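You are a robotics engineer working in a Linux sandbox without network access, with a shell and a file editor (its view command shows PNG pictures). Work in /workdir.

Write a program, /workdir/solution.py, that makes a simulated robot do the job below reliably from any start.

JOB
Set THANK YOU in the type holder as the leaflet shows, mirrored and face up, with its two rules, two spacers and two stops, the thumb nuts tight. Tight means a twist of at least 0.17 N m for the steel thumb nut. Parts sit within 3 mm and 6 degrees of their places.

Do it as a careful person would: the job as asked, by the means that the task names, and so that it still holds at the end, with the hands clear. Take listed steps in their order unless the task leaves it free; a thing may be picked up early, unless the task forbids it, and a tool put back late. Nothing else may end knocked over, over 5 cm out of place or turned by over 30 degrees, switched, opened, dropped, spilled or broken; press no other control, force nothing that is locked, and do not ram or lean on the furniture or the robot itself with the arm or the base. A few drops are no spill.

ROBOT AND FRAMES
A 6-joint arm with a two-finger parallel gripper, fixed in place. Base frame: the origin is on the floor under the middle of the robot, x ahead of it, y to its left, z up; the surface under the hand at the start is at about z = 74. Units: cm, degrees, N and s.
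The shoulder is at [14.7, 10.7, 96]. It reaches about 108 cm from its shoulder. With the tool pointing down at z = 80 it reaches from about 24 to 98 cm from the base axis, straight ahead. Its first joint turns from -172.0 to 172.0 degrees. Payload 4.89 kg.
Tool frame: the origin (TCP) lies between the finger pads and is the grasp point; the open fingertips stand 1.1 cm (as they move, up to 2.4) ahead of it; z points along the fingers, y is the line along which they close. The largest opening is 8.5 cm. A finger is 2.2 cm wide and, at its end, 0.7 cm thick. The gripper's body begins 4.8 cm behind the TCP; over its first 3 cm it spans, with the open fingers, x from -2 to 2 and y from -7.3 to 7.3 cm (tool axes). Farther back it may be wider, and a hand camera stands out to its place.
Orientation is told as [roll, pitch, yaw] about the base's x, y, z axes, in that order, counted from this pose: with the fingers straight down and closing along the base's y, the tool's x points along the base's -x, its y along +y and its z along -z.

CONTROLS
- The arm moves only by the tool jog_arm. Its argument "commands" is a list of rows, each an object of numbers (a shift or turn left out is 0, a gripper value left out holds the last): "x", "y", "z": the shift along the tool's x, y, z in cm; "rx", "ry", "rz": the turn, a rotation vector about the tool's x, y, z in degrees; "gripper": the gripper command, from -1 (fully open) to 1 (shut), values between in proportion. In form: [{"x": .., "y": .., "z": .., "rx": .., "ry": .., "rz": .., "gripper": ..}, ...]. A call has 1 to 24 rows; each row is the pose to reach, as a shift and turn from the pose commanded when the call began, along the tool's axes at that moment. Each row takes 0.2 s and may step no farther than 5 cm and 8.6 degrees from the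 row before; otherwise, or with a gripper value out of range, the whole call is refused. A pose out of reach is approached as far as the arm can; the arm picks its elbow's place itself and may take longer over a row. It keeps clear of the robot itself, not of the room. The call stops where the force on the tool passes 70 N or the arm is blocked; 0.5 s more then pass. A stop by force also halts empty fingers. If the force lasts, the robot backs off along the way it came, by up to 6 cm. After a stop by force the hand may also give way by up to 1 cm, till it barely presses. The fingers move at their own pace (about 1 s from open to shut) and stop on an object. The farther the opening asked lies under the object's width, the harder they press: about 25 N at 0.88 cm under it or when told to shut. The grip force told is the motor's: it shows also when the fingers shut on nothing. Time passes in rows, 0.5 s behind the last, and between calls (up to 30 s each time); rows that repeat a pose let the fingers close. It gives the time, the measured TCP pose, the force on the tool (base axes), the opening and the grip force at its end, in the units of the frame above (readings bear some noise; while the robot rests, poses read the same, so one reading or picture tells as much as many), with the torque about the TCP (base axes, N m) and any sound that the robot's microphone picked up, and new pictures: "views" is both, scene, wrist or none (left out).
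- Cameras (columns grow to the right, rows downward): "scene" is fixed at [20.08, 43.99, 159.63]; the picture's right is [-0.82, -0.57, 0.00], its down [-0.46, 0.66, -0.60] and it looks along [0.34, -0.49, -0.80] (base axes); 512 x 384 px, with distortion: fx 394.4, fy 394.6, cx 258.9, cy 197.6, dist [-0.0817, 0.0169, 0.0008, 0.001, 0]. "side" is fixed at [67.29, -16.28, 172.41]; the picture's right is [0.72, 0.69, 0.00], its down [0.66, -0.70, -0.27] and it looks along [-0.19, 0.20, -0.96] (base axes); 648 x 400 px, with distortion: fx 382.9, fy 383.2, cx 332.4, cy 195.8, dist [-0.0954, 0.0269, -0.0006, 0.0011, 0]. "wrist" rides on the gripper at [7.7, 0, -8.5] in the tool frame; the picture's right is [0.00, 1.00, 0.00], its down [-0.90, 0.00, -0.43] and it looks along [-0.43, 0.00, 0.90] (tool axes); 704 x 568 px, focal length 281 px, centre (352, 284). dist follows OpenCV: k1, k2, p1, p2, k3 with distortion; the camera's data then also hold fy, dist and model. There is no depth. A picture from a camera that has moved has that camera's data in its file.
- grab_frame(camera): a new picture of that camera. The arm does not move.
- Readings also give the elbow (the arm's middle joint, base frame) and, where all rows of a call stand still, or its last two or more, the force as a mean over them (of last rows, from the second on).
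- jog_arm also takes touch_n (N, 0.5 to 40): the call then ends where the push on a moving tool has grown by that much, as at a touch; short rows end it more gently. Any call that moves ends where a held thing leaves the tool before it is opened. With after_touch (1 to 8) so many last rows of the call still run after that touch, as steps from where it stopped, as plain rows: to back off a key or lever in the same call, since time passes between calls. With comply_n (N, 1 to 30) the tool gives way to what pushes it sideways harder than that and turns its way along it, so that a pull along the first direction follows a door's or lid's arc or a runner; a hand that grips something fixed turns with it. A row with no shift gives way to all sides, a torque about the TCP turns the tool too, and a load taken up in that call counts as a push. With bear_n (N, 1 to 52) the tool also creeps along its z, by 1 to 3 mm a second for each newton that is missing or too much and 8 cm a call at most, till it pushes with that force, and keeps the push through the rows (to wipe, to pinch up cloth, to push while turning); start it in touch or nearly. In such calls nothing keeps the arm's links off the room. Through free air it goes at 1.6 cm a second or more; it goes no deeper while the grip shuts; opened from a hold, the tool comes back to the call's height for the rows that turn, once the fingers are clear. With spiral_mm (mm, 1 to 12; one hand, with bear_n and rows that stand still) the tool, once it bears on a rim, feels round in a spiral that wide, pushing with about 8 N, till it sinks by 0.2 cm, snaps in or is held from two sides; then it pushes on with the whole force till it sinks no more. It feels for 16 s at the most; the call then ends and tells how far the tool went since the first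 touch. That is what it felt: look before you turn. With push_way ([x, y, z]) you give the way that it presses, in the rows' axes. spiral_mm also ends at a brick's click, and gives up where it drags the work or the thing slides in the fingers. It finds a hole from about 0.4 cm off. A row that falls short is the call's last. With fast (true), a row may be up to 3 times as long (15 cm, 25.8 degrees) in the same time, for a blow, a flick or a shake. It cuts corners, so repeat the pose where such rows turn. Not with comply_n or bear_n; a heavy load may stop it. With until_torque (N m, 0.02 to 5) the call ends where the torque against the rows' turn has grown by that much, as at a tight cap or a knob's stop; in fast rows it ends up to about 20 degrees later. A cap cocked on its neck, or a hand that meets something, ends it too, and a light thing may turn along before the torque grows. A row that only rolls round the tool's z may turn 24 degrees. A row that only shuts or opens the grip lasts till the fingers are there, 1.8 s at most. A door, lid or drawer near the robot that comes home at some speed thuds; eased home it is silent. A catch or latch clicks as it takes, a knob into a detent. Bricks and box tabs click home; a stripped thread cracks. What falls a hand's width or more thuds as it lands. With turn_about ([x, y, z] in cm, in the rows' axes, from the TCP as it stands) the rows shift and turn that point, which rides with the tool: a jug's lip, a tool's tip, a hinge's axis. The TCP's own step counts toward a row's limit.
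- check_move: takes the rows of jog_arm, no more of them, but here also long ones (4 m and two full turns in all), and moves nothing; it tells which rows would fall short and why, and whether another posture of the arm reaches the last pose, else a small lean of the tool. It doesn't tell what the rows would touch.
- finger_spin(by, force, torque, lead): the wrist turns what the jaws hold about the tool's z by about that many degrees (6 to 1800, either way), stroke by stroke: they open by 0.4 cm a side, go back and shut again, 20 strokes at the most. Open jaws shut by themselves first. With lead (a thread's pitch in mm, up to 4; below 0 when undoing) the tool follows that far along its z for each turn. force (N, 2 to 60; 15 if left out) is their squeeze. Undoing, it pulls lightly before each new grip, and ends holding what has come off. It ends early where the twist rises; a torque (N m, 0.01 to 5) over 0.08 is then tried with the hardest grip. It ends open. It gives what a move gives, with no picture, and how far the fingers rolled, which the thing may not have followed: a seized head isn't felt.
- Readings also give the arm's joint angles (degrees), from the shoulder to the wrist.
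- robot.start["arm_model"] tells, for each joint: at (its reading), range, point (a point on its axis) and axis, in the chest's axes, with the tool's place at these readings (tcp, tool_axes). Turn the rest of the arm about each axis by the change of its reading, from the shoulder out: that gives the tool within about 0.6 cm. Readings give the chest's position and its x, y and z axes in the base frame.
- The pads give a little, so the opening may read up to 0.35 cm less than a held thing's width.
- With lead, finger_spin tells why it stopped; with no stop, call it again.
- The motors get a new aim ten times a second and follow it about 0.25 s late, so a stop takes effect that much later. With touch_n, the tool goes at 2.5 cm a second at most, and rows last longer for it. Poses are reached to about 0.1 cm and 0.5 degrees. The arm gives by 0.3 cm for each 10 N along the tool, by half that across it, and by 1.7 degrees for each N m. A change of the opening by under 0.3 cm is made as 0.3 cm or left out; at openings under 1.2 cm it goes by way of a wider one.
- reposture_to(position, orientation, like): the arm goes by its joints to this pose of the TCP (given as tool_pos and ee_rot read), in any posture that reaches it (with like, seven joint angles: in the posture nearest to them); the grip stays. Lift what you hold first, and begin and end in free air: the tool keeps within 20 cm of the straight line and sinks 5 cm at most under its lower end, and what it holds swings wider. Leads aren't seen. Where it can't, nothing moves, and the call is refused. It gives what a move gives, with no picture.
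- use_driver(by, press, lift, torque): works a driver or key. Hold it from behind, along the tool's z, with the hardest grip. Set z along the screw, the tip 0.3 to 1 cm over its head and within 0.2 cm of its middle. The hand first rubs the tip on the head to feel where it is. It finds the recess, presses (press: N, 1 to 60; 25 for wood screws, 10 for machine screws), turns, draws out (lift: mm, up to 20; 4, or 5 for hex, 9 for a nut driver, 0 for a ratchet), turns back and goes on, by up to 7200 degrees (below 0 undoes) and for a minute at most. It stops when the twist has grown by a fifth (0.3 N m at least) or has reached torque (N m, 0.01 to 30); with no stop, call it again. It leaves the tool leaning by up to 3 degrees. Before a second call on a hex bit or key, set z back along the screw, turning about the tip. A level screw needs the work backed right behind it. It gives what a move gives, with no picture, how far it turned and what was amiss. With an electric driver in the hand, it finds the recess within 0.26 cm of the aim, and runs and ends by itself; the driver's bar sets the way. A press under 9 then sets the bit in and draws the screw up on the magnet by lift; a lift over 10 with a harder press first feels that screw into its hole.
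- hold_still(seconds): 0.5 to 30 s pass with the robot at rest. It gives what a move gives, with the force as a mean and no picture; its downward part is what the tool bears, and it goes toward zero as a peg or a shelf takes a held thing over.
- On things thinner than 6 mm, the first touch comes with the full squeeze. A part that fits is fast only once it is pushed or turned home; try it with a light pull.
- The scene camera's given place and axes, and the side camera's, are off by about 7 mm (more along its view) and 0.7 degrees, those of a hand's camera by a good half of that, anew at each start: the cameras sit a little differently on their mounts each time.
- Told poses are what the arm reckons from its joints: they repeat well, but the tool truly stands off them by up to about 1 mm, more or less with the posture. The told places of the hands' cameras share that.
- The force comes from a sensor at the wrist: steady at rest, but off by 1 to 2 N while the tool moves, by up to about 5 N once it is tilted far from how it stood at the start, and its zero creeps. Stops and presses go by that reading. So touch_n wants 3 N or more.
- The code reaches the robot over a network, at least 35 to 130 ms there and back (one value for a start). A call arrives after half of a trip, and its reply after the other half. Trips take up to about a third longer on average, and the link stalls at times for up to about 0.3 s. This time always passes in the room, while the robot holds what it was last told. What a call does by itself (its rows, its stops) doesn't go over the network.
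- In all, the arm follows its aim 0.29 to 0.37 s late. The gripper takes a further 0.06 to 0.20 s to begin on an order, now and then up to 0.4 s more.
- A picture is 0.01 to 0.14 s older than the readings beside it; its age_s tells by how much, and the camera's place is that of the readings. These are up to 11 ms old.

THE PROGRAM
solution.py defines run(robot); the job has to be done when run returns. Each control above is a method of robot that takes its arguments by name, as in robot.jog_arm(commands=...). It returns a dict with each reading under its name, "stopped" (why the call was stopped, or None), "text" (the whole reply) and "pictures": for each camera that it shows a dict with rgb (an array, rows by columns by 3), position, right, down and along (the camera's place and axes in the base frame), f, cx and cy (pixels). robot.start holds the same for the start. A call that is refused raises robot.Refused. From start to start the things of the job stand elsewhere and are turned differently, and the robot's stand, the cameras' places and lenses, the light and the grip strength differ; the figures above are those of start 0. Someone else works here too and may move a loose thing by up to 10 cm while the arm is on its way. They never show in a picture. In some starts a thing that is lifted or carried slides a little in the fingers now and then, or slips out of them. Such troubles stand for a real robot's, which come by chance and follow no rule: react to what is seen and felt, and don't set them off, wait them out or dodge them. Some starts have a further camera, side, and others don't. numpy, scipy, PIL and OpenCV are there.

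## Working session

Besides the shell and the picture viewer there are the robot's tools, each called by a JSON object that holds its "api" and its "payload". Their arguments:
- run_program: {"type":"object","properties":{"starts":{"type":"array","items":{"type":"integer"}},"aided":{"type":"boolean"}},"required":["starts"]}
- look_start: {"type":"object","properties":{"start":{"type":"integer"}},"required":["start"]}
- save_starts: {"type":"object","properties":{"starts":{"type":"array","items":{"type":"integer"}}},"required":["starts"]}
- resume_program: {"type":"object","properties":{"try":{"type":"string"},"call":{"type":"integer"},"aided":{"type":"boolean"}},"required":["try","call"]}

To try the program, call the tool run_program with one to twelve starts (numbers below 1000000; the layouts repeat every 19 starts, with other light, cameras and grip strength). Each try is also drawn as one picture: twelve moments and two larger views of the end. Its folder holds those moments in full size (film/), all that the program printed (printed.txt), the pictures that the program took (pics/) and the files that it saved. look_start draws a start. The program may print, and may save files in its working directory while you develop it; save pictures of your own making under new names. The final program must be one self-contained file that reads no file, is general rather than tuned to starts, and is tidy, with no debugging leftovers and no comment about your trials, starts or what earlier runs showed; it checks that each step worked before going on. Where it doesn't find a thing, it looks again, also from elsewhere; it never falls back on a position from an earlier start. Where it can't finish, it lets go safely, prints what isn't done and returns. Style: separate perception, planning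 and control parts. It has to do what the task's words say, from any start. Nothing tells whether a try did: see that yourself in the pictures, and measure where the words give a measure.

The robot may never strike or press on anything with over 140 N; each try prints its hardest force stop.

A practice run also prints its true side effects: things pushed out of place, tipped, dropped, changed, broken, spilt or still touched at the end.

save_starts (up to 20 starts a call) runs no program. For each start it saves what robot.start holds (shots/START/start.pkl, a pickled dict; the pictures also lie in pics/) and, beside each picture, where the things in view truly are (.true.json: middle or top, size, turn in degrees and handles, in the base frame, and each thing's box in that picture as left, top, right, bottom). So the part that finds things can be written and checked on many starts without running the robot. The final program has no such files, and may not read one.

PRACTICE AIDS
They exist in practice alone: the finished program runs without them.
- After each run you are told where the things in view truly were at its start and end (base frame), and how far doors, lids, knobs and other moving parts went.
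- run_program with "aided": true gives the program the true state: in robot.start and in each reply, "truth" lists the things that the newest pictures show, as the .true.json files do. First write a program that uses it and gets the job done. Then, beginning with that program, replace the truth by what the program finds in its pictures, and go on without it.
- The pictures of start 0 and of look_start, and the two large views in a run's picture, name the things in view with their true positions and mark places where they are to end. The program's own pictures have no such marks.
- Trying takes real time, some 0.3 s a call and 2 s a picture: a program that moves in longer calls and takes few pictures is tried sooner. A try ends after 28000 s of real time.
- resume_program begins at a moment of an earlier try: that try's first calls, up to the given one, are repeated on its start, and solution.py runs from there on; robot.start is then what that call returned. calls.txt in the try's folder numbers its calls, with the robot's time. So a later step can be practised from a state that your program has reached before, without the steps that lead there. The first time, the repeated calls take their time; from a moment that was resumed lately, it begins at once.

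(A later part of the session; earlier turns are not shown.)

```bash
cd /workdir && cat src/h_job.py
```

```text
# ======================================================================================
# Control: the job
# ======================================================================================

TABLE_Z = 74.0
ATTEMPTS = 10
SNUG_TWIST, SURE_TWIST, FULL_TWIST = 0.14, 0.185, 0.27
CALIBRATION_VIEWS = ((-3, 0, 20, 0, 0), (0, 1, 24, 90, 20), (3, 0, 20, 180, 0), (0, -7, 18, 90, -18))
SURVEY_VIEWS = ((0, -24), (-27, -24), (-27, -7), (-27, 9), (0, 7), (27, 9), (27, -7), (27, -24))
SEARCH_VIEWS = ((38, -14), (38, 4), (33, 16), (14, 2), (-14, 2), (-33, 14), (-38, -2), (-38, -20),
                (-18, -32), (-14, -15), (14, -15), (18, -32))

INSPECTION_VIEWS = ((0.7, 0, 90), (-0.7, 0, 90), (0, -0.7, 0), (0, 0.7, 0))


class Job:
    def __init__(self, robot):
        self.robot = robot
        self.arm = Arm(robot)
        self.steps, self.done = leaflet_steps(), []
        self.table = self.scene = self.planner = None
        self.held = self.grip = None    # the part in the fingers, in the hand's frame, and how it is held
        self.near = None                # where the part in work has left the fingers, or should have been

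    # ---- Looking around --------------------------------------------------------------

    def spot_holder(self):
        """A rough frame of the holder from the fixed cameras; the arm steps aside if need be."""
        arm, start = self.arm, self.arm.hand
        pictures = {name: data for name, data in self.robot.start["pictures"].items() if name != "wrist"}
        for swing in (30, -30, None):
            for data in pictures.values():
                score, holder = guess_holder(Picture(data), np.array([50.0, 0.0]), 100, 0.6,
                                             TABLE_Z, range(0, 360, 5))
                if score > 0.72:
                    return holder
            if swing:
                column = frame(*arm.kinematics.column)
                arm.move(column @ frame(z=10, yaw=swing) @ inverse(column) @ start)
                pictures = {name: self.robot.grab_frame(camera=name)["pictures"][name] for name in pictures}
        raise Trouble("the holder was not found")

    def view_holder(self, holder, x, y, height, turn, pitch):
        """A picture from a point near the holder's middle."""
        eye = apply(holder @ HOLDER_MIDDLE, (x, y, height))
        self.arm.move(viewpoint(self.arm.kinematics, eye, yaw_of(holder) + turn, pitch), opening=FULL_OPENING)
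        return self.arm.look()

    def survey(self):
        """Calibrate the wrist camera on the holder, then find the leaflets and the parts."""
        arm, holder = self.arm, self.spot_holder()
        pictures, guesses = [], []
        for view in ((0, -3, 30, 90, 0),) + CALIBRATION_VIEWS:
            picture = self.view_holder(holder, *view)
            score, guess = guess_holder(picture, (holder @ HOLDER_MIDDLE)[:2, 3], 22, 0.25, TABLE_Z,
                                        yaw_of(holder) + np.arange(-9, 10, 1.5))
            if score > 0.55:
                holder = guesses[0] if guesses else guess
                pictures.append(picture)
                guesses.append(guess)
        if len(pictures) < 3:
            raise Trouble("the wrist camera does not find the holder")
        arm.mount, holder, _ = calibrate(pictures, *first_estimate(pictures, guesses))
        wide = [self.view_holder(holder, x, y, 30, 90, 0) for x, y in SURVEY_VIEWS]
        arm.mount, holder, support = calibrate(pictures + wide, arm.mount, holder)
        if support < 0.6:
            raise Trouble("the holder could not be measured")
        for picture in pictures + wide:
            picture.camera = picture.told @ arm.mount
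            picture.show_hand(picture.hand, picture.opening)
        self.table = Table(holder, pictures[0])
        self.table.find_leaflets(pictures + wide)
        self.scene = Scene(self.table)
        self.planner = Planner(arm.kinematics, self.scene)
        for picture in pictures[:1] + wide:
            self.scene.update(picture, picture.eye[:2], 26)

    def go(self, goal, opening=None):
        arm = self.arm
        shift = arm.CARRY_SHIFT if arm.span else arm.FREE_SHIFT
        arm.follow(self.planner.route(arm.hand, arm.joints, goal, shift), opening)

    def look_at(self, point, height, turn=90):
        self.go(self.planner.view(point, height, yaw_of(self.table.holder) + turn), FULL_OPENING)
        picture = self.arm.look()
        self.scene.update(picture, picture.eye[:2], height)
        return picture

    def inspect(self, kind, place, overview):
        """Look at a place from four sides; returns the part of a kind that lies there, or None."""
        holder, pictures = self.table.holder, [overview]
        height = max(17.0, 12.5 + kind.length)
        for x, y, turn in INSPECTION_VIEWS:
            eye = place + height * holder[:2, :2] @ (x, y)
            self.go(self.planner.view(eye, height, yaw_of(holder) + turn), FULL_OPENING)
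            pictures.append(self.arm.look())
        return locate(kind, pictures, self.scene, place)

    def search(self, kind):
        """Look for a part that may lie anyhow: first where it was last, then all over the table."""
        scene, examined = self.scene, []
        others = [part for part in scene.loose if part.kind is kind]
        views = [] if self.near is None else [(self.near, 23, 90), (self.near, 30, 0)]
        views += [(apply(self.table.middle, (x, y, 0))[:2], 24, 90) for x, y in SEARCH_VIEWS]
        for point, height, turn in views:
            picture = self.look_at(point, height, turn)
            new = [part for part in scene.loose
                   if part.kind is kind and not any(part.overlaps(other) for other in others)]
            if new and kind.metal != "steel":  # steel parts look much the same when they are tipped over
                return max(new, key=lambda part: part.quality)
            scene.loose = [part for part in scene.loose if part not in new]
            places = [part.middle[:2] for part in new] + unexplained(picture, scene, kind, 0.8 * height)
            if point is self.near:
                places = [place for place in places if math.dist(place, point) < 13]
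            places = sorted(places, key=lambda place: math.dist(place, point))[:3]
            best = None
            for place in places + [point] * (point is self.near):
                if all(math.dist(place, other) > 2.0 for other in examined):
                    examined.append(place)
                    found = filter(None, (best, self.inspect(kind, place, picture)))
                    best = max(found, key=lambda part: part.quality, default=None)
                    if best and best.quality > 0.6:
                        break
            if best and best.quality > (0.4 if point is self.near else 0.55):
                scene.loose.append(best)
                scene.note_clutter(picture, best.middle[:2], 11)
                return best
        raise Missing(f"no loose {kind.name} was found")

    def find(self, kind):
        """The part to work with next."""
        known = [part for part in self.scene.loose if part.kind is kind]
        if self.near is not None or not known:
            return self.search(kind)
        return min(known, key=lambda part: distance(part.frame, self.table.middle))

    # ---- Taking parts and putting them down ------------------------------------------

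    def plan_grasp(self, part):
        grasp = self.planner.grasp(part, self.arm.hand)
        if grasp is None and not part.inspected:
            self.look_at(part.frame[:2, 3], 20)
            part = self.scene.nearest(part)
            grasp = self.planner.grasp(part, self.arm.hand)
        if grasp is None:
            self.scene.clutter = np.zeros((0, 2))
            grasp = self.planner.grasp(part, self.arm.hand)
        if grasp is None:
            raise Trouble(f"there is no way to grasp the {part.kind.name}")
        return part, grasp

    def approach(self, part):
        """Hover over a part and look at it till its place is sure; returns it and its grasp."""
        arm, earlier = self.arm, None
        for _ in range(4):
            part, grasp = self.plan_grasp(part)
            step = inverse(arm.hand) @ grasp.hover
            if earlier and np.linalg.norm(step[:3, 3]) < 1.5 and abs(yaw_of(step)) < 20:
                return part, grasp
            self.go(grasp.hover, grasp.opening)
            if part.inspected:
                return part, grasp
            self.scene.update(arm.look(), part.frame[:2, 3], 11)
            part, earlier = self.scene.nearest(part), grasp
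        raise Trouble(f"the {part.kind.name} does not stay in sight")

    def pick(self, part):
        """Take a part and lift it."""
        arm, name = self.arm, part.kind.name
        self.near = part.middle[:2]
        try:
            part, grasp = self.approach(part)
        finally:
            self.scene.forget(part)
        self.near = part.middle[:2]
        arm.move(grasp.backed_off(max(3.5, part.heights[1] - part.middle[2] + 2)), opening=grasp.opening)
        way = grasp.hover[:3, 3] - grasp.hand[:3, 3]
        if arm.feel(way / way[2] * (grasp.hand[2, 3] - arm.hand[2, 3]), force=6, step=0.35):
            raise Trouble(f"the fingers touched something beside the {name}")
        if not arm.grip(grasp.grip.span):
            raise Trouble(f"the fingers missed the {name}")
        x, _, z = (inverse(arm.hand) @ grasp.hand)[:3, 3]
        self.held, self.grip = Part(part.kind, frame(x, 0, z) @ inverse(grasp.grip.hand)), grasp.grip
        self.lift()

    def held_frame(self):
        return self.arm.hand @ self.held.frame

    def over_table(self, T):
        """How high over the table the held part is, were it at the frame T."""
        return Part(self.held.kind, T).heights[0] - self.table.z

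    def lift(self):
        self.arm.rise(max(1.0, carry_height(self.held.kind) - self.over_table(self.held_frame())))

    def carry(self, T):
        """Bring the held part over a frame, at carrying height."""
        self.go(raised(T, carry_height(self.held.kind) - self.over_table(T)) @ inverse(self.held.frame))

    def let_go(self, gap=0.8, rise=4.0):
        arm = self.arm
        self.near, self.held = (arm.hand @ frame(z=-1.5))[:2, 3], None
        arm.open(min(arm.opening + gap, FULL_OPENING))
        arm.rise(rise)

    def put_down(self):
        """Lay the held part on a free place of the table, as upright as the grip allows."""
        arm = self.arm
        if self.over_table(self.held_frame()) < 3.5:
            self.lift()
        for place in itertools.islice(self.planner.free_places(self.held, self.grip.rest, arm.hand), 0, 5, 2):
            self.carry(place)
            arm.feel((0, 0, -0.8 - self.over_table(self.held_frame())), force=4, step=0.2)
            if self.over_table(self.held_frame()) < 1.2:
                self.let_go(gap=1.6, rise=9.0)
                return
            self.lift()
        raise Trouble("there is no free place on the table")

    # ---- Setting parts in the holder -------------------------------------------------

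    def sight(self, step):
        """Measure the held part and the holder in one picture; returns the step's frame."""
        picture = self.arm.look()
        seen = measure_held(picture, step.kind, self.held.frame)
        if seen.quality < 0.55:
            raise Trouble(f"the {step.kind.name} is not seen well in the fingers")
        if step.kind is NUT and distance(seen.frame, self.held_frame()) > 0.2:
            raise Trouble("the nut has slid in the fingers")
        self.held.frame = inverse(self.arm.hand) @ seen.frame
        if tilt_of(self.held.frame) > 8:
            raise Trouble(f"the {step.kind.name} has turned in the fingers")
        return measure_holder(picture, self.table.holder, self.scene.set + [seen]) @ step.place

    def sink(self, level, slack, forces):
        """Lower the held part to a level, or `slack` short of it; tells whether it got there."""
        for force in forces:
            self.arm.feel((0, 0, level - self.held_frame()[2, 3]), force, step=0.15)
            if self.held_frame()[2, 3] < level + slack:
                return True
        return False

    def lowest_level(self, target):
        """How low the held part can be brought before it meets the floor or the fingers the rails."""
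        tip = -self.held.frame[2, 3] - finger_reach(self.arm.opening)
        return target[2, 3] + max(0.0, RAIL_Z - FLOOR_Z - tip)

    def slide_in(self, target):
        """Lower a letter or spacer into its channel and push it up to its neighbour."""
        self.arm.aim(raised(target @ frame(-0.6), RAIL_Z - FLOOR_Z + 0.35) @ inverse(self.held.frame), 0.07)
        if not self.sink(self.lowest_level(target) + 0.1, 0.25, (3.5, 5, 7)):
            return False
        for force in (4, 6, 8):
            short = -(inverse(target) @ self.held_frame())[0, 3]
            lift = self.lowest_level(target) + 0.15 - self.held_frame()[2, 3]
            self.arm.feel(target[:3, 0] * (short + 0.3) + (0, 0, lift), force, step=0.15)
            if (inverse(target) @ self.held_frame())[0, 3] > -0.12:
                break
        return True

    def slip_on(self, target):
        """Lower a stop or a nut over its stud."""
        floor = target[2, 3] - (STOP_FLAT if self.held.kind is NUT else 0)
        above = raised(target, floor + STUD_Z - FLOOR_Z + 0.35 - target[2, 3])
        self.arm.aim(above @ inverse(self.held.frame), 0.035)
        if self.held.kind is NUT:
            return self.sink(floor + THREAD_Z - FLOOR_Z - 0.25, 0.43, (4, 7, 10))
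        return self.sink(self.lowest_level(target) - 0.1, 0.4, (3.5, 5, 7))

    def tip_in(self, target):
        """Dip one end of a rule in its slot, slide it to the end wall and lay the rule down."""
        arm, end, depth = self.arm, frame(RULE.length / 2), 0.45
        tipped = target @ frame(-1.1) @ end @ frame(pitch=4.5) @ inverse(end)
        arm.aim(raised(tipped, RAIL_Z - FLOOR_Z + 0.35) @ inverse(self.held.frame), 0.05)
        if not self.sink(raised(tipped, RAIL_Z - FLOOR_Z - depth)[2, 3], 0.15, (3.5,)):
            return False
        arm.feel(target[:3, 0] * 2.1, 3.5, step=0.12)
        pivot = frame(*-0.04 * target[:3, 0]) @ self.held_frame() @ end
        arm.jog([pivot @ frame(pitch=-0.5 * i) @ inverse(end) @ inverse(self.held.frame)
                 for i in range(1, 10)], touch_n=5)
        return (tilt_of(self.held_frame()) < 1.5
                and self.sink(self.lowest_level(target) - 0.1, 0.35, (3.5, 5)))

    def insert(self, step):
        """Bring the held part into its place, measuring anew after each miss."""
        kind = step.kind
        way_in = {RULE: self.tip_in, STOP: self.slip_on, NUT: self.slip_on}.get(kind, self.slide_in)
        place = self.table.holder @ step.place
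        for x, y in ((0, 0), (0, 0), (0.07, 0.05), (-0.07, -0.05), (-0.05, 0.07), (0.05, -0.07)):
            self.carry(place if way_in == self.slip_on else place @ frame(-0.6))
            if way_in(self.sight(step) @ frame(x, y)):
                return
            self.lift()
        raise Trouble(f"the {kind.name} does not go in")

    def tighten(self, stud):
        """Run the nut on a stud down, and turn it till the twist is reached."""
        arm, wide = self.arm, NUT.width + 0.9
        for tip in (0.8, 0.4, 0.4, 0.4):
            z = self.table.z + RAIL_Z + tip + finger_reach(NUT.width)
            arm.move(frame(*stud, z, yaw=yaw_of(self.table.holder)), opening=wide)
            if arm.spin(900, SNUG_TWIST):
                break
            if arm.stopped:
                raise Trouble("the nut is not on its stud")
        else:
            raise Trouble("the nut does not run down")
        if arm.spin(300, FULL_TWIST) < FULL_TWIST and arm.spin(120, SURE_TWIST) < SURE_TWIST:
            raise Trouble("the nut does not get tight")

    def seen_in_place(self, step, picture):
        """Whether a picture shows the step's part in its place."""
        expected = Part(step.kind, self.table.holder @ step.place)
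        place = measure_holder(picture, self.table.holder, self.scene.set + [expected]) @ step.place
        seen = measure_part(picture, step.kind, place, (0.3, 0.2, 0.01, 0.1, 0.1, 2), picture.hidden,
                            self.scene.screens(place))
        return seen.quality > 0.5 and distance(seen.frame, place) < 0.2

    def attempt(self, step):
        """Take a part, stand it up if it has fallen over, and set it."""
        arm, kind = self.arm, step.kind
        for _ in range(6):
            if self.held:
                self.put_down()
            part = self.find(kind)
            if step.holds(part, self.table.holder):
                self.scene.forget(part)
                if kind is NUT:
                    self.go(frame(*part.middle[:2], self.table.z + 9, yaw=yaw_of(self.table.holder)))
                    self.tighten(part.middle[:2])
                    self.let_go()
                return
            self.pick(part)
            if self.grip.final:
                break
        else:
            raise Trouble(f"the {kind.name} does not come to stand upright")
        self.insert(step)
        if kind is NUT:
            stud = self.held_frame()[:2, 3]
            self.let_go(gap=0.9, rise=0.0)
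            self.tighten(stud)
        self.let_go()
        if not self.seen_in_place(step, arm.look()):
            raise Trouble(f"the {kind.name} is not seen in its place")

    def carry_out(self, step):
        """Attempt a step till it has worked."""
        self.near = None
        for _ in range(ATTEMPTS):
            try:
                self.attempt(step)
            except Missing:
                raise
            except Trouble as trouble:
                print(f"{step}: {trouble}")
                if self.held and not self.arm.span:
                    self.let_go(rise=9.0)
                elif not self.held:
                    self.withdraw()
            else:
                self.scene.set.append(Part(step.kind, self.table.holder @ step.place))
                self.done.append(step)
                return
        raise Trouble(f"the {step} could not be set")

    def withdraw(self):
        """Take the empty fingers up, clear of the parts."""
        arm = self.arm
        if arm.hand[2, 3] < self.table.z + 12:
            arm.open(min(arm.opening + 0.8, FULL_OPENING))
            arm.rise(self.table.z + 14 - arm.hand[2, 3])

    def finish(self):
        """Put down what is still held, take the hand clear and tell what is not done."""
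        try:
            if self.arm.span:
                self.put_down()
        except Trouble:
            if self.arm.span:
                self.arm.feel((0, 0, -self.over_table(self.held_frame())), force=4)
            self.let_go()
        self.arm.rise(10)
        left = [str(step) for step in self.steps if step not in self.done]
        print("Not done: " + "; ".join(left) if left else "THANK YOU is set.")


def run(robot):
    job = Job(robot)
    try:
        job.survey()
        for step in job.steps:
            job.carry_out(step)
    except Trouble as trouble:
        print("Stopped:", trouble)
    job.finish()
```

```bash
cd /workdir && cat src/c_vision.py
```

```text
# ======================================================================================
# Perception: pictures and model fitting
# ======================================================================================

class Picture:
    """One picture with its camera. `mount` corrects the camera's told frame."""

    def __init__(self, data, mount=np.eye(4)):
        self.rgb = np.ascontiguousarray(data["rgb"][:, :, :3])
        self.smooth = cv2.GaussianBlur(self.rgb.astype(np.float32), (0, 0), 0.6)
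        self.focal = np.array([data["f"], data.get("fy", data["f"])])
        self.centre = np.array([data["cx"], data["cy"]]) - 0.5
        self.distortion = data.get("dist")
        u, _, vt = np.linalg.svd(np.c_[data["right"], data["down"], data["along"]])
        self.told = np.eye(4)
        self.told[:3, :3], self.told[:3, 3] = u @ vt, data["position"]
        self.camera = self.told @ mount
        self.hidden = np.zeros(self.rgb.shape[:2], np.uint8)

    def show_hand(self, hand, opening, margin=3):
        """Note how the hand stood, and hide the gripper."""
        self.hand, self.opening = hand, opening
        self.hidden = self.cover([(gripper_boxes(opening), hand)], margin)

    @property
    def eye(self):
        return self.camera[:3, 3]

    def lens(self, points):
        """The pixels of points that are given in the camera's frame."""
        p = points[..., :2] / np.maximum(points[..., 2:], 0.3)
        if self.distortion is not None:
            k1, k2, p1, p2, k3 = self.distortion
            p = np.clip(p, -1.5, 1.5)
            x, y = p[..., 0], p[..., 1]
            r = x * x + y * y
            gain = 1 + r * (k1 + r * (k2 + r * k3))
            p = np.stack([x * gain + 2 * p1 * x * y + p2 * (r + 2 * x * x),
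                          y * gain + 2 * p2 * x * y + p1 * (r + 2 * y * y)], -1)
        return self.centre + self.focal * p

    def project(self, points):
        return self.lens(apply(inverse(self.camera), points))

    def on_level(self, pixels, z):
        """Where the rays of pixels meet the level z (for a lens without distortion)."""
        p = (np.asarray(pixels, float) - self.centre) / self.focal
        rays = np.concatenate([p, np.ones_like(p[..., :1])], -1) @ self.camera[:3, :3].T
        return self.eye + rays * (z - self.eye[2]) / np.minimum(rays[..., 2:], -1e-3)

    def cover(self, things, margin=2):
        """A mask of the pixels that things, as (boxes, frame), take up."""
        mask = np.zeros_like(self.hidden)
        for boxes, T in things:
            for box in boxes:
                pixels = np.clip(self.project(apply(T, corners(box))), -2e4, 2e4)
                cv2.fillConvexPoly(mask, cv2.convexHull(np.round(pixels).astype(np.int32)), 1)
        return cv2.dilate(mask, np.ones((2 * margin + 1,) * 2, np.uint8))

    def sample(self, image, pixels, outside=0):
        pixels = pixels.astype(np.float32)
        return cv2.remap(image, pixels[..., 0], pixels[..., 1], cv2.INTER_LINEAR,
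                         borderValue=(outside,) * 3)

    def plan_pixels(self, T, half_x, half_y, step):
        """The pixels of a grid in the xy plane of a frame; rows grow with y, columns with x."""
        nx, ny = round(half_x / step), round(half_y / step)
        x, y = np.meshgrid(np.arange(-nx, nx + 1) * step, np.arange(-ny, ny + 1) * step)
        return self.project(apply(T, np.stack([x, y, 0 * x], -1)))


@dataclass
class Sighting:
    """A shape in a picture; place(x) is its frame in the camera's frame for the unknowns x."""
    picture: Picture
    shape: Shape
    place: callable
    hidden: np.ndarray = None   # the pixels to leave out
    screens: tuple = ()         # things that may stand before it, each (boxes, frame)


@dataclass
class Fit:
    x: np.ndarray
    support: float      # the share of the edge points in view that the pictures confirm
    count: int          # how many edge points were in view


def find_edges(sighting, x, reach):
    """Match the shape's visible edge points with steps of colour up to `reach` pixels away."""
    picture, shape, T = sighting.picture, sighting.shape, sighting.place(x)
    hidden = picture.hidden if sighting.hidden is None else sighting.hidden
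    at = picture.lens(apply(T, shape.points))
    along = picture.lens(apply(T, shape.points + 0.01 * shape.tangents)) - at
    along /= np.linalg.norm(along, axis=1, keepdims=True) + 1e-12
    across = np.c_[-along[:, 1], along[:, 0]]
    inside = ((at > 4) & (at < np.array(hidden.shape[::-1]) - 5)).all(1)
    for boxes, screen in sighting.screens:
        camera = inverse(screen) @ picture.camera
        inside &= in_view(apply(camera @ T, shape.points), camera[:3, 3], boxes)
    index = np.flatnonzero(shape.visible_from(inverse(T)[:3, 3]) & inside)
    index = index[hidden[tuple(np.round(at[index, ::-1]).astype(int).T)] == 0]

    apart = at[index][None] - at[index][:, None]
    crowded = ((np.abs(np.einsum("ijk,ik->ij", apart, across[index])) < 2.5)
               & (np.abs(np.einsum("ijk,ik->ij", apart, along[index])) < 4)
               & (np.abs(along[index] @ along[index].T) > 0.97)
               & (np.abs(shape.points[index, 2] - shape.points[index, 2:]) > 0.05))
    index = index[~crowded.any(1)]
    if not len(index):
        return index, np.zeros((0, 2)), np.zeros((0, 2)), np.zeros(0)
    at, along, across = at[index], along[index], across[index]

    steps = np.arange(-reach - 1, reach + 1.01, 0.5)
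    lines = at[:, None] + steps[None, :, None] * across[:, None]
    profile = sum(picture.sample(picture.smooth, lines + k * along[:, None]) for k in (-1, 0, 1)) / 3
    change = profile[:, 2:] - profile[:, :-2]
    strength = np.linalg.norm(change, axis=2) / (profile.mean(axis=(1, 2))[:, None] + 30)
    lighter = picture.lens(apply(T, shape.points[index] + 0.01 * shape.lighter[index])) - at
    against = change.sum(2) * (lighter * across).sum(1)[:, None] < 0
    strength *= np.maximum(1 - against * np.linalg.norm(shape.lighter[index], axis=1)[:, None], 0)
    before, middle, after = strength[:, :-2], strength[:, 1:-1], strength[:, 2:]
    nearness = np.exp(-0.5 * (steps[2:-2] / (0.6 * reach)) ** 2)
    score = middle * (middle >= before) * (middle > after) * nearness
    best = np.arange(len(index)), score.argmax(1)
    curvature = np.minimum(before[best] - 2 * middle[best] + after[best], -1e-6)
    offset = steps[2:-2][best[1]] + 0.25 * (before[best] - after[best]) / curvature
    weight = np.clip((middle[best] - 0.03) / 0.07, 0, 1) * (score[best] > 0)
    return index, at + np.clip(offset, -reach, reach)[:, None] * across, across, weight


def fit(sightings, guess, spread, reaches=(5, 3, 2, 1.5)):
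    """Adjust the unknowns, known to about `spread`, till the shapes lie on the pictures' edges."""
    guess, spread = np.array(guess, float), np.array(spread, float)
    x = guess.copy()
    for reach in reaches:
        matches = [find_edges(s, x, reach) for s in sightings]
        weight = np.concatenate([m[3] for m in matches])

        def misfit(values):
            return np.concatenate([
                ((s.picture.lens(apply(s.place(values), s.shape.points[index])) - at) * across).sum(1)
                for s, (index, at, across, _) in zip(sightings, matches)])

        error = misfit(x)
        slopes = np.stack([(misfit(x + d) - error) * 1e3 for d in np.eye(len(x)) * 1e-3], 1)
        step = np.zeros(len(x))
        for scale in np.geomspace(reach, max(0.35, reach / 6), 6):
            trust = weight / (1 + ((error + slopes @ step) / scale) ** 2) ** 2
            normal = slopes.T @ (slopes * trust[:, None]) + np.diag(spread ** -2.0)
            step = -np.linalg.solve(normal, slopes.T @ (trust * error) + (x - guess) / spread ** 2)
        x = x + step
    confirmed = (np.abs(misfit(x)) < 0.8) & (weight > 0.2)
    return Fit(x, float(confirmed.mean()) if len(confirmed) else 0.0, len(confirmed))


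def lying(picture, shape, T, hidden=None):
    """The sighting of a shape near the frame T; the unknowns shift and turn it on the level."""
    to_camera = inverse(picture.camera)
    return Sighting(picture, shape, lambda x: to_camera @ slid(T, x), hidden)


def slid(T, x):
    """The frame T, shifted by x[0], x[1] and turned about the vertical by x[2]."""
    return frame(*(T[:3, 3] + (x[0], x[1], 0)), yaw=x[2]) @ frame(*-T[:3, 3]) @ T


def blueness(rgb):
    """How much bluer than red the pixels are, whatever their brightness."""
    rgb = np.asarray(rgb, np.float32) + 6
    return np.log(rgb[..., 2] / rgb[..., 0])


def guess_holder(picture, centre, half, step, table_z, yaws):
    """The best match of the holder's plan in a square of the table: (score, frame)."""
    pixels = picture.plan_pixels(frame(*centre, table_z + RAIL_Z), half, half, step)
    known = picture.sample(np.float32(picture.hidden == 0), pixels) > 0.5
    plan = cv2.GaussianBlur(picture.sample(blueness(picture.smooth), pixels), (0, 0), 0.7)
    if known.sum() < 100:
        return 0.0, None
    plan[~known] = np.percentile(plan[known], 20)
    reach = round(14 / step)
    x, y = np.meshgrid(*[np.arange(-reach, reach + 1) * step] * 2)
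    best = 0.0, None
    for yaw in yaws:
        points = apply(HOLDER_MIDDLE @ frame(yaw=-yaw), np.stack([x, y, 0 * x], -1))
        model = np.zeros(x.shape, np.float32)
        for box in HOLDER.boxes:
            inside = box_distance(points + (0, 0, 0.1), box) < 0
            model[inside] = np.maximum(model[inside], 1.0 if box[5] == RAIL_Z else 0.5)
        model = cv2.GaussianBlur(model, (0, 0), 0.9)
        near = np.float32(box_distance(points, HOLDER.boxes[0]) < 2.5)
        model = (model - model[near > 0].mean()) * near
        count = near.sum()
        product = cv2.matchTemplate(plan, model, cv2.TM_CCORR)
        mean = cv2.matchTemplate(plan, near, cv2.TM_CCORR) / count
        variance = cv2.matchTemplate(plan * plan, near, cv2.TM_CCORR) / count - mean ** 2
        score = product / np.sqrt((model ** 2).sum() * count * (np.maximum(variance, 0) + 0.005))
        _, top, _, place = cv2.minMaxLoc(score)
        if top > best[0]:
            middle = centre + (np.array(place) + reach - round(half / step)) * step
            best = top, frame(*middle, table_z, yaw=yaw) @ inverse(HOLDER_MIDDLE)
    return best


def first_estimate(pictures, guesses):
    """The camera's mount and the holder's frame, from where each picture puts the holder."""
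    middles = np.array([coordinates(T @ HOLDER_MIDDLE) for T in guesses])
    rows = np.vstack([np.c_[np.eye(2), -p.told[:2, :3]] for p in pictures] + [0.2 * np.eye(5)[2:]])
    x = np.linalg.lstsq(rows, np.r_[middles[:, :2].ravel(), 0, 0, 0], rcond=None)[0]
    yaw = middles[0, 5] + np.mean(wrap(middles[:, 5] - middles[0, 5]))
    return frame(*x[2:]), frame(*x[:2], middles[0, 2], yaw=yaw) @ inverse(HOLDER_MIDDLE)


def calibrate(pictures, mount, holder):
    """The mount and the holder's frame that fit all pictures best, and the fit's support."""
    def moved(x):
        return holder @ HOLDER_MIDDLE @ frame(*x[6:9], yaw=x[9]) @ inverse(HOLDER_MIDDLE)

    sightings = [Sighting(p, HOLDER, lambda x, p=p: inverse(p.told @ frame(*x[:6])) @ moved(x))
                 for p in pictures]
    result = fit(sightings, np.r_[coordinates(mount), 0, 0, 0, 0], [0.5] * 6 + [2, 2, 0.5, 5],
                 (8, 6, 4, 3, 2, 1.5, 1.5))
    return frame(*result.x[:6]), moved(result.x), result.support
```

```bash
cd /workdir && cat src/d_finding.py
```

```text
# ======================================================================================
# Perception: finding the parts and the leaflets
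# ======================================================================================

def disc(radius):
    return cv2.getStructuringElement(cv2.MORPH_ELLIPSE, (2 * round(radius) + 1,) * 2)


class Pattern:
    """The tops of some kinds as two-tone pictures, each (kind, outline, bright polygons)."""

    FINE = 0.02

    def __init__(self, tops, level, spacing, turn_step):
        self.kinds = [top[0] for top in tops]
        self.level = level
        self.turns = np.arange(0, max(kind.period for kind in self.kinds), turn_step)
        half = np.abs(np.concatenate([top[1] for top in tops])).max(0)
        axes = [np.arange(-(h // s), h // s + 1) * s for h, s in zip(half, spacing)]
        self.points = np.stack(np.meshgrid(*axes), -1).reshape(-1, 2)
        self.masks = np.float32([self._paint([outline]) > 0.6 for _, outline, _ in tops]).T
        tones = np.float32([self._paint(bright) for _, _, bright in tops]).T
        tones = (tones - (tones * self.masks).sum(0) / self.masks.sum(0)) * self.masks
        self.tones = tones / np.linalg.norm(tones, axis=0)

    def _paint(self, polygons):
        canvas = np.zeros((601, 601), np.float32)
        cv2.fillPoly(canvas, [np.int32(np.round(np.array(p) / self.FINE)) + 300 for p in polygons], 1)
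        columns, rows = np.int32(np.round(self.points / self.FINE)).T + 300
        return cv2.GaussianBlur(canvas, (0, 0), 0.08 / self.FINE)[rows, columns]

    def match(self, plan, seeds, step, noise):
        """The best correlation at each seed of a plan, with its kind's number and its turn."""
        best = np.zeros((len(seeds), 3))
        count = self.masks.sum(0)
        for turn in self.turns:
            x, y = np.float32(frame(yaw=turn)[:2, :2] @ self.points.T / step)
            patches = cv2.remap(plan, seeds[:, :1] + x, seeds[:, 1:] + y, cv2.INTER_LINEAR)
            spread = (patches * patches) @ self.masks - (patches @ self.masks) ** 2 / count
            scores = patches @ self.tones / np.sqrt(np.maximum(spread, 0) + count * noise ** 2)
            better = scores.max(1) > best[:, 0]
            best[better] = np.c_[scores.max(1), scores.argmax(1), np.full(len(seeds), turn)][better]
        return best


def rectangle(kind, margin=0.0):
    x, y = kind.length / 2 + margin, kind.width / 2 + margin
    return [(-x, -y), (x, -y), (x, y), (-x, y)]


LETTER_TOPS = Pattern([(k, rectangle(k, -0.1), GLYPHS[k.name]) for k in LETTERS.values()],
                      TYPE_HIGH, (0.14, 0.14), 8)
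RULE_TOP = Pattern([(RULE, rectangle(RULE, -0.1), [STRIPE])], TYPE_HIGH, (0.6, 0.12), 1.5)
STOP_TOP = Pattern([(STOP, rectangle(STOP, 1.0), [rectangle(STOP, 1.2), rectangle(STOP, 0.15)])],
                   STOP_FLAT, (0.45, 0.35), 8)
SPACER_TOP = Pattern([(SPACER, rectangle(SPACER, 0.5), [rectangle(SPACER)])],
                     SPACER.height, (0.2, 0.2), 10)
NUT_TOP = Pattern([(NUT, arc(0, 0, 1.6), [arc(0, 0, NUT_RADIUS)])], NUT.height, (0.2, 0.2), 10)


class Table:
    """The table top, with its colour in the wrist camera, the holder and the leaflets."""

    def __init__(self, holder, picture):
        self.holder = holder
        self.leaflets = []
        pixels = picture.plan_pixels(self.middle, 22, 14, 0.5)
        known = picture.sample(np.float32(picture.hidden == 0), pixels) > 0.99
        self.colour = np.median(picture.sample(picture.smooth, pixels)[known], axis=0)

    @property
    def middle(self):
        return self.holder @ HOLDER_MIDDLE

    @property
    def z(self):
        return self.holder[2, 3]

    @property
    def fixtures(self):
        return [(HOLDER.boxes, self.holder)] + self.leaflets

    def on_holder(self, part):
        points = apply(inverse(self.holder) @ part.frame, part.kind.shape.surface)
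        return box_distance(points, (*HOLDER.boxes[0][:4], -9, 9)).min() < -0.4

    def within_reach(self, place):
        """Whether a place lies on this job's share of the table."""
        x, y, _ = apply(inverse(self.middle), (*place[:2], self.z))
        return abs(x) < 46 and -45 < y < 36

    def tones(self, picture):
        """How much lighter and how much bluer than the table the pixels are, as logarithms."""
        ratio = np.log((picture.smooth + 6) / (self.colour + 6))
        return ratio.mean(2), ratio[..., 2] - ratio[..., 0]

    def bare(self, picture):
        """A mask of the pixels that show the table, in light or shade."""
        light, blue = self.tones(picture)
        return np.uint8((np.abs(blue) < 0.14) & (light > -0.75) & (picture.hidden == 0))

    def metal(self, picture, name):
        """A mask of the pixels that have the colour of an upward face of a metal."""
        light, blue = self.tones(picture)
        light -= np.median(light[self.bare(picture) > 0])
        if name == "brass":
            face = (light < -0.6) | (light > cv2.blur(light, (31, 31)) + 0.3)
            return (blue < -0.25) | (face & (blue < 0.12))
        if name == "steel":
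            return (blue > 0.12) & (blue < 0.42) & (light > -0.15)
        return (blue > 0.18) & (blue < 0.48) & (light < -0.55)

    def find_leaflets(self, pictures):
        """Leaflets stand on the wide patches behind the holder where no picture shows the table."""
        step, half_x, half_y, strip = 0.25, 64, 9, self.middle @ frame(0, 19)
        bare = seen = 0
        for picture in pictures:
            pixels = picture.plan_pixels(strip, half_x, half_y, step)
            bare += picture.sample(np.float32(cv2.erode(self.bare(picture), disc(2))), pixels)
            seen += picture.sample(np.float32(picture.hidden == 0), pixels)
        solid = cv2.morphologyEx(np.uint8((seen > 0.5) & (bare < 0.5)), cv2.MORPH_CLOSE, disc(2))
        labels, count = ndimage.label(cv2.morphologyEx(solid, cv2.MORPH_OPEN, np.ones((17, 17))))
        self.leaflets = []
        for label in range(1, count + 1):
            columns = np.flatnonzero((labels == label).any(0))
            front = (labels == label).argmax(0)[columns]
            if len(columns) * step > 8 and np.median(front) > 0:
                x, y = columns * step - half_x, front * step - half_y
                turn = np.median(np.arctan2(y[20:] - y[:-20], x[20:] - x[:-20]))
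                turn = np.clip((turn + math.atan(np.polyfit(x, y, 1)[0])) / 2, -0.15, 0.15)
                foot = frame(x.mean(), np.median(y), roll=LEAFLET_SLOPE, yaw=math.degrees(turn))
                board = (x[0] - x.mean(), x[-1] - x.mean(), 0, LEAFLET_LENGTH, -0.3, 0)
                self.leaflets.append(([board], strip @ foot))


def find_parts(picture, table, centre, half, hidden):
    """The upright parts that stand on a square of the table."""
    step = 0.12
    light, blue = table.tones(picture)
    brass = (blue < -0.2) | (light < -0.6) | ((light > cv2.blur(light, (31, 31)) + 0.3) & (blue < 0.05))
    dark, steel = (light < -0.4) & (blue > 0), (light > -0.4) & (blue > 0.12)
    pixels = picture.plan_pixels(frame(*centre, table.z + 2), half, half, 2 * step)
    covered = picture.sample(np.float32((table.bare(picture) | hidden) == 0), pixels) > 0.5
    vast = cv2.morphologyEx(np.uint8(covered), cv2.MORPH_OPEN, disc(3.5 / (2 * step)))
    found = []
    for pattern, image, colour, radius, noise in (
            (RULE_TOP, light, brass, 0.45, 0.08), (LETTER_TOPS, light, brass, 0.55, 0.08),
            (STOP_TOP, light, dark, 0.9, 0.08), (SPACER_TOP, blue, steel, 0.6, 0.03),
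            (NUT_TOP, blue, steel, 0.6, 0.03)):
        pixels = picture.plan_pixels(frame(*centre, table.z + pattern.level), half, half, step)
        mask = np.uint8(picture.sample(np.float32(colour & (hidden == 0)), pixels) > 0.5)
        mask = cv2.morphologyEx(mask, cv2.MORPH_CLOSE, disc(0.45 / step))
        mask = cv2.erode(mask, disc(radius / step)) > cv2.resize(vast, mask.shape)
        seeds = np.float32(np.argwhere(mask)[:30000, ::-1])
        if not len(seeds):
            continue
        scores, numbers, turns = pattern.match(picture.sample(image, pixels), seeds, step, noise).T
        places = np.c_[centre + (seeds - round(half / step)) * step, np.full(len(seeds), table.z)]
        while scores.max() > 0.55:
            best = scores.argmax()
            kind, T = pattern.kinds[int(numbers[best])], frame(*places[best], yaw=turns[best])
            for guess in [T, T @ frame(yaw=180)] if kind is STOP else [T]:
                part = settle(picture, Part(kind, guess), hidden)
                part.quality *= scores[best]
                found.append(part)
            scores[box_distance(apply(inverse(T), places), kind.box) < 0.5] = 0
    parts, taken = [], np.zeros_like(hidden)
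    for part in sorted(found, key=lambda part: -part.quality - 0.3 * (part.kind is RULE)):
        if part.quality > 0.5 and share(picture, part, taken) < 0.3 and not table.on_holder(part):
            parts.append(part)
            taken |= picture.cover([part.solid], 0)
    return parts


def share(picture, part, mask):
    """How much of the part's top lies on a mask."""
    top = picture.project(apply(part.frame, part.kind.shape.surface))
    return float(picture.sample(np.float32(mask), top[None]).mean())


def range_of(picture, T):
    """The distance of a place from the camera, counted longer the more it is seen aslant."""
    offset = picture.eye - T[:3, 3]
    return offset @ offset / offset[2]


def settle(picture, part, hidden):
    """The part, slid on its level till its edges fit the picture."""
    kind, T = part.kind, part.frame
    scale = picture.focal[0] / np.linalg.norm(picture.eye - T[:3, 3])
    coarse = (0.8 * scale, 0.6 * scale, 0.5 * scale) if kind.length > 5 else ()
    result = fit([lying(picture, kind.shape, T, hidden)], (0, 0, 0), (1, 1, 8), coarse + (4, 3, 2, 1.5))
    T = slid(T, result.x)
    for guess in [T @ frame(x) for x in (-0.8, -0.4, 0.4, 0.8)] if kind is RULE else ():
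        other = fit([lying(picture, kind.shape, guess, hidden)], (0, 0, 0), (1, 1, 8), (3, 2, 1.5))
        if other.support > result.support:
            result, T = other, slid(guess, other.x)
    in_view = share(picture, Part(kind, T), hidden == 0)
    wholeness = min(1.0, in_view + 0.2) if kind.length > 5 else in_view ** 2
    return Part(kind, T, result.support * wholeness, range_of(picture, T))


def find_clutter(picture, table, centre, half, hidden):
    """The places on a square of the table where something unknown lies."""
    step = 0.2
    pixels = picture.plan_pixels(frame(*centre, table.z + 1.5), half, half, step)
    unknown = picture.sample(np.float32((table.bare(picture) | hidden) == 0), pixels) > 0.5
    unknown = cv2.morphologyEx(np.uint8(unknown), cv2.MORPH_OPEN, disc(0.5 / step))
    return centre + (np.argwhere(unknown[::2, ::2])[:, ::-1] * 2 - round(half / step)) * step


class Scene:
    """What is known to be on the table: loose parts, parts that are set, and unknown things."""

    def __init__(self, table):
        self.table = table
        self.loose, self.set = [], []
        self.clutter = np.zeros((0, 2))

    def mask(self, picture, parts, margin=1):
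        return picture.hidden | picture.cover(self.table.fixtures + [p.solid for p in parts], margin)

    def update(self, picture, centre, half):
        """Take in what a picture shows of a square of the table."""
        table, hidden = self.table, self.mask(picture, self.set)
        found = find_parts(picture, table, centre, half, hidden)
        bare = table.bare(picture) > hidden

        def gone(part):
            away = range_of(picture, part.frame)
            if away < 25 and np.abs(part.frame[:2, 3] - centre).max() < half - part.kind.length / 2 - 1:
                return share(picture, part, hidden == 0) > 0.9 or share(picture, part, bare) > 0.6
            return away < 42 and share(picture, part, bare) > 0.8

        self.loose = [part for part in self.loose if not gone(part)]
        for part in found:
            rivals = [other for other in self.loose if other.overlaps(part)]
            if all(part.supersedes(other) for other in rivals):
                self.loose = [other for other in self.loose if other not in rivals] + [part]
        self.note_clutter(picture, centre, half)

    def note_clutter(self, picture, centre, half):
        hidden = self.mask(picture, self.set + self.loose, margin=4)
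        self.clutter = find_clutter(picture, self.table, centre, half, hidden)

    def screens(self, T):
        """The holder and the known parts close to a frame, each as (boxes, frame)."""
        close = [p.solid for p in self.set + self.loose if distance(p.frame, T) < 8]
        return self.table.fixtures[:1] + close

    def occupied(self, T):
        """Whether the origin of a frame lies inside a known part or the holder."""
        return any(box_distance((inverse(screen) @ T)[:3, 3], box) < 0
                   for boxes, screen in self.screens(T) for box in boxes)

    def forget(self, part):
        self.loose = [other for other in self.loose if other.kind is not part.kind or not other.overlaps(part)]

    def nearest(self, part):
        """The newest sighting of a part, which may have been moved."""
        parts = [other for other in self.loose
                 if other.kind is part.kind and distance(other.frame, part.frame) < 13]
        if not parts:
            raise Trouble(f"the {part.kind.name} is no longer where it was")
        return min(parts, key=lambda other: distance(other.frame, part.frame))


# ======================================================================================
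# Perception: a part that lies anyhow, as after a fall
# ======================================================================================

VIEW_DIRECTIONS = Rotation.create_group("I").apply(np.array([1, 2, 7]) / math.sqrt(54))


class Evidence:
    """What a picture tells of a lost part: where its metal shows, and how edges run there."""

    def __init__(self, picture, scene, kind):
        table = scene.table
        self.picture = picture
        self.known = picture.hidden | picture.cover(
            table.leaflets + [part.solid for part in scene.set + scene.loose], 2)
        self.metal = np.where(table.metal(picture, kind.metal), 1, -1).astype(np.float32)
        self.metal[(self.known > 0) & ((self.metal > 0) | (picture.hidden > 0))] = 0
        image = np.log(picture.smooth + 20)
        x, y = cv2.Sobel(image, -1, 1, 0) / 8, cv2.Sobel(image, -1, 0, 1) / 8
        strength = (x * x + y * y).sum(2) + 0.04 ** 2
        self.grain = np.dstack([(y * y - x * x).sum(2), (-2 * x * y).sum(2)]) / strength[..., None]
        self.grain[picture.hidden > 0] = 0
        self.grain[self.known > 0] *= 0.5

    def blur(self, pixels):
        self.maps = np.dstack([cv2.GaussianBlur(self.grain, (0, 0), pixels) * (1 + pixels / 1.5),
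                               cv2.GaussianBlur(self.metal, (0, 0), pixels)])


def suspects(evidence, table, centre, half, step=0.4):
    """Points over a square of the table that show unexplained metal in the pictures."""
    across = np.arange(-half, half + step / 2, step)
    grid = np.stack(np.meshgrid(centre[0] + across, centre[1] + across, table.z + np.arange(0.4, 11, step)), -1)
    grid = grid.reshape(len(across), -1, 3)
    votes = np.array([e.picture.sample(e.metal, e.picture.project(grid)) for e in evidence])
    return grid[(votes.mean(0) > 0.35) & (votes.min(0) > -0.5)]


class PoseSearch:
    """Climbs from many random poses of a part to those that several pictures agree on."""

    def __init__(self, kind, evidence, table):
        self.kind, self.evidence, self.table = kind, evidence, table
        self.random = np.random.default_rng(0)
        shape, middle = kind.shape, kind.middle[:3, 3]
        every = max(1, len(shape.points) // 70)
        self.points, self.tangents = shape.points[::every] - middle, shape.tangents[::every]
        self.visible = np.array([shape.visible_from(middle + 20 * way)[::every] for way in VIEW_DIRECTIONS])
        faces, self.normals = shape.faces()
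        self.faces, self.corners = faces - middle, corners(kind.box) - middle

    def score(self, turns, places):
        """How well poses, as rotation matrices and places of the middle, explain the pictures."""
        total = 0
        upward = np.maximum(turns[:, 2] @ self.normals.T - 0.3, 0)
        for view in self.evidence:
            picture, to_camera = view.picture, inverse(view.picture.camera)
            turn, place = (to_camera[:3, :3] @ turns).transpose(0, 2, 1), apply(to_camera, places)[:, None]
            at = picture.lens(self.points @ turn + place)
            along = picture.lens((self.points + 0.05 * self.tangents) @ turn + place) - at
            angle = 2 * np.arctan2(along[..., 1], along[..., 0])
            grain = picture.sample(view.maps, at)
            match = grain[..., 0] * np.cos(angle) + grain[..., 1] * np.sin(angle)
            toward = np.einsum("nij,ni->nj", turns, picture.eye - places)
            visible = self.visible[(toward @ VIEW_DIRECTIONS.T).argmax(1)]
            metal = picture.sample(view.maps, picture.lens(self.faces @ turn + place))[..., 2]
            total += 2 * ((match - 0.2) * visible).mean(1) + (metal * upward).sum(1) / upward.sum(1)
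        return total / len(self.evidence)

    def above_table(self, turns, places):
        depth = (turns[:, 2] @ self.corners.T).min(1) if self.kind is not NUT else -0.65
        return np.c_[places[:, :2], np.maximum(places[:, 2], self.table.z - depth)]

    def best(self, seeds, starts=6000, climbers=200, tries=12):
        """The frames of the part that score best, from seeds on or in it."""
        random = self.random
        lean = random.normal(size=(starts, 2)) * random.choice((0, 0.35), (starts, 1))
        turns = (Rotation.from_rotvec(np.c_[lean, random.uniform(-np.pi, np.pi, starts)]).as_matrix()
                 @ np.array(QUARTER_TURNS)[random.integers(24, size=starts), :3, :3])
        places = random.choice(seeds, starts) + random.normal((0, 0, -0.6), 0.4, (starts, 3))
        turns, places = turns[None], self.above_table(turns, places)[None]
        for size in np.geomspace(0.6, 0.06, 14):
            for view in self.evidence:
                view.blur(1 + 5 * size)
            scores = self.score(turns.reshape(-1, 3, 3), places.reshape(-1, 3)).reshape(len(turns), -1)
            order = np.argsort(-scores.max(0))[:climbers]
            chosen = scores.argmax(0)[order], order
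            turn, place = turns[chosen], places[chosen]
            steps = random.normal(size=(tries, len(order), 6)) * size * (random.random((tries, len(order), 6)) < 0.5)
            steps[0] = 0
            nudge = steps[..., 3:].reshape(-1, 3) / np.hypot(self.corners[0], np.roll(self.corners[0], 1))[[2, 0, 1]]
            turns = turn @ Rotation.from_rotvec(nudge).as_matrix().reshape(tries, -1, 3, 3)
            places = place + steps[..., :3]
            places = self.above_table(turns.reshape(-1, 3, 3), places.reshape(-1, 3)).reshape(places.shape)
        return [frame(*p) @ turned(R) @ inverse(self.kind.middle) for R, p in zip(turn, place)]


def refine(kind, T, pictures, scene):
    """The part near the frame T, fitted to the edges in all pictures."""
    middle = T @ kind.middle

    def moved(x):
        return middle @ frame(*x) @ inverse(kind.middle)

    screens = scene.screens(T)
    sightings = [Sighting(p, kind.shape, lambda x, p=p: inverse(p.camera) @ moved(x), screens=screens)
                 for p in pictures]
    result = fit(sightings, np.zeros(6), (0.3, 0.3, 0.3, 6, 6, 6), (6, 3.5, 2))
    return Part(kind, moved(result.x), result.support, 15.0, inspected=True), result.count


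def alike(kind, A, B):
    """Whether a part looks about the same in two frames."""
    step = inverse(A @ kind.middle) @ B @ kind.middle
    return np.linalg.norm(step[:3, 3]) < 0.5 and max(tilt_of(step), abs(wrap(yaw_of(step), kind.period))) < 12


def locate(kind, pictures, scene, centre):
    """The part of a kind that lies near a place, however it is turned, or None."""
    table, evidence = scene.table, [Evidence(picture, scene, kind) for picture in pictures]
    seeds = np.r_[suspects(evidence, table, centre, 3.5 + kind.length / 3), [(*centre, table.z + 4)]]
    turns = [turn for turn in QUARTER_TURNS if np.abs(np.abs(turn[:3, :3]) @ kind.half - kind.half).max() < 0.45]
    poses = [T for T in PoseSearch(kind, evidence, table).best(seeds)
             if kind is NUT or not scene.occupied(T @ kind.middle)]
    guesses = []
    for T in (kind.turned(pose, turn) for pose in poses for turn in turns):
        if len(guesses) < 24 and not any(alike(kind, T, other) for other in guesses):
            guesses.append(T)
    fitted = [refine(kind, T, pictures, scene) for T in guesses]
    part, _ = max(fitted, key=lambda pair: (pair[0].quality - 0.4) * pair[1], default=(None, 0))
    return part and part.plain(table.holder)


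def unexplained(picture, scene, kind, half):
    """The places under the camera where the metal of a kind shows and no known part is."""
    step, centre, table = 0.15, picture.eye[:2], scene.table
    pixels = picture.plan_pixels(frame(*centre, table.z + 1.5), half, half, step)
    covered = picture.sample(np.float32((table.bare(picture) | scene.mask(picture, [])) == 0), pixels) > 0.5
    vast = cv2.dilate(cv2.morphologyEx(np.uint8(covered), cv2.MORPH_OPEN, disc(3.5 / step)), disc(1 / step))
    metal = np.uint8(picture.sample(Evidence(picture, scene, kind).metal, pixels) > 0.5)
    metal = cv2.morphologyEx(cv2.morphologyEx(metal, cv2.MORPH_CLOSE, disc(2)), cv2.MORPH_OPEN, disc(2))
    _, _, sizes, middles = cv2.connectedComponentsWithStats(np.uint8(metal > vast))
    large = sizes[1:, cv2.CC_STAT_AREA] * step ** 2 > 0.18 * kind.length * kind.width
    places = centre + (middles[1:][large] - round(half / step)) * step
    return [place for place in places if table.within_reach(place)]


# ======================================================================================
# Perception: close measurements over the holder
# ======================================================================================

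def measure_holder(picture, holder, parts):
    """The holder as this picture shows it, which cancels the camera's and the arm's errors."""
    hidden = picture.hidden | picture.cover([part.solid for part in parts], 3)
    to_camera = inverse(picture.camera)
    sighting = Sighting(picture, HOLDER, lambda x: to_camera @ holder @ frame(*x[:3], yaw=x[3]), hidden)
    result = fit([sighting], np.zeros(4), (0.1, 0.1, 0.05, 0.2), (4, 3, 2, 1.5))
    return holder @ frame(*result.x[:3], yaw=result.x[3]) if result.support > 0.5 else holder


def measure_part(picture, kind, T, spread, hidden, screens=()):
    """The part near the frame T; `spread` tells how it may be shifted and turned about its top."""
    top = frame(z=kind.height)
    seen = inverse(picture.camera) @ T @ top
    sighting = Sighting(picture, kind.shape, lambda x: seen @ frame(*x) @ inverse(top), hidden, screens)
    result = fit([sighting], np.zeros(6), spread, (6, 4, 3, 2, 1.5))
    return Part(kind, T @ top @ frame(*result.x) @ inverse(top), result.support * (result.count > 20))


def measure_held(picture, kind, held):
    """The part in the fingers: as it was gripped, unless it fits better slid along the pads."""
    hidden = picture.cover([(finger_boxes(picture.opening), picture.hand)], 0)
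    pads = frame(z=0.6 - finger_reach(picture.opening))

    def best(spread, *slides):
        guesses = [picture.hand @ pads @ frame(x, 0, z, pitch=pitch) @ inverse(pads) @ held
                   for x, z, pitch in itertools.product(*slides)]
        return max((measure_part(picture, kind, T, spread, hidden) for T in guesses), key=lambda part: part.quality)

    firm = best((0.3, 0.1, 0.005, 0.1, 0.1, 0.1), (0, -0.3, 0.3), (0,), (0,))
    if kind is NUT:  # its one face tells too little of its height and lean
        return firm
    loose = best((0.3, 0.1, 0.3, 0.1, 5, 0.1), (0, -0.4, 0.4), (0, -0.5), (0, -12, 12))
    return loose if loose.quality > firm.quality + MARGIN else firm
MARGIN = 0.04
```

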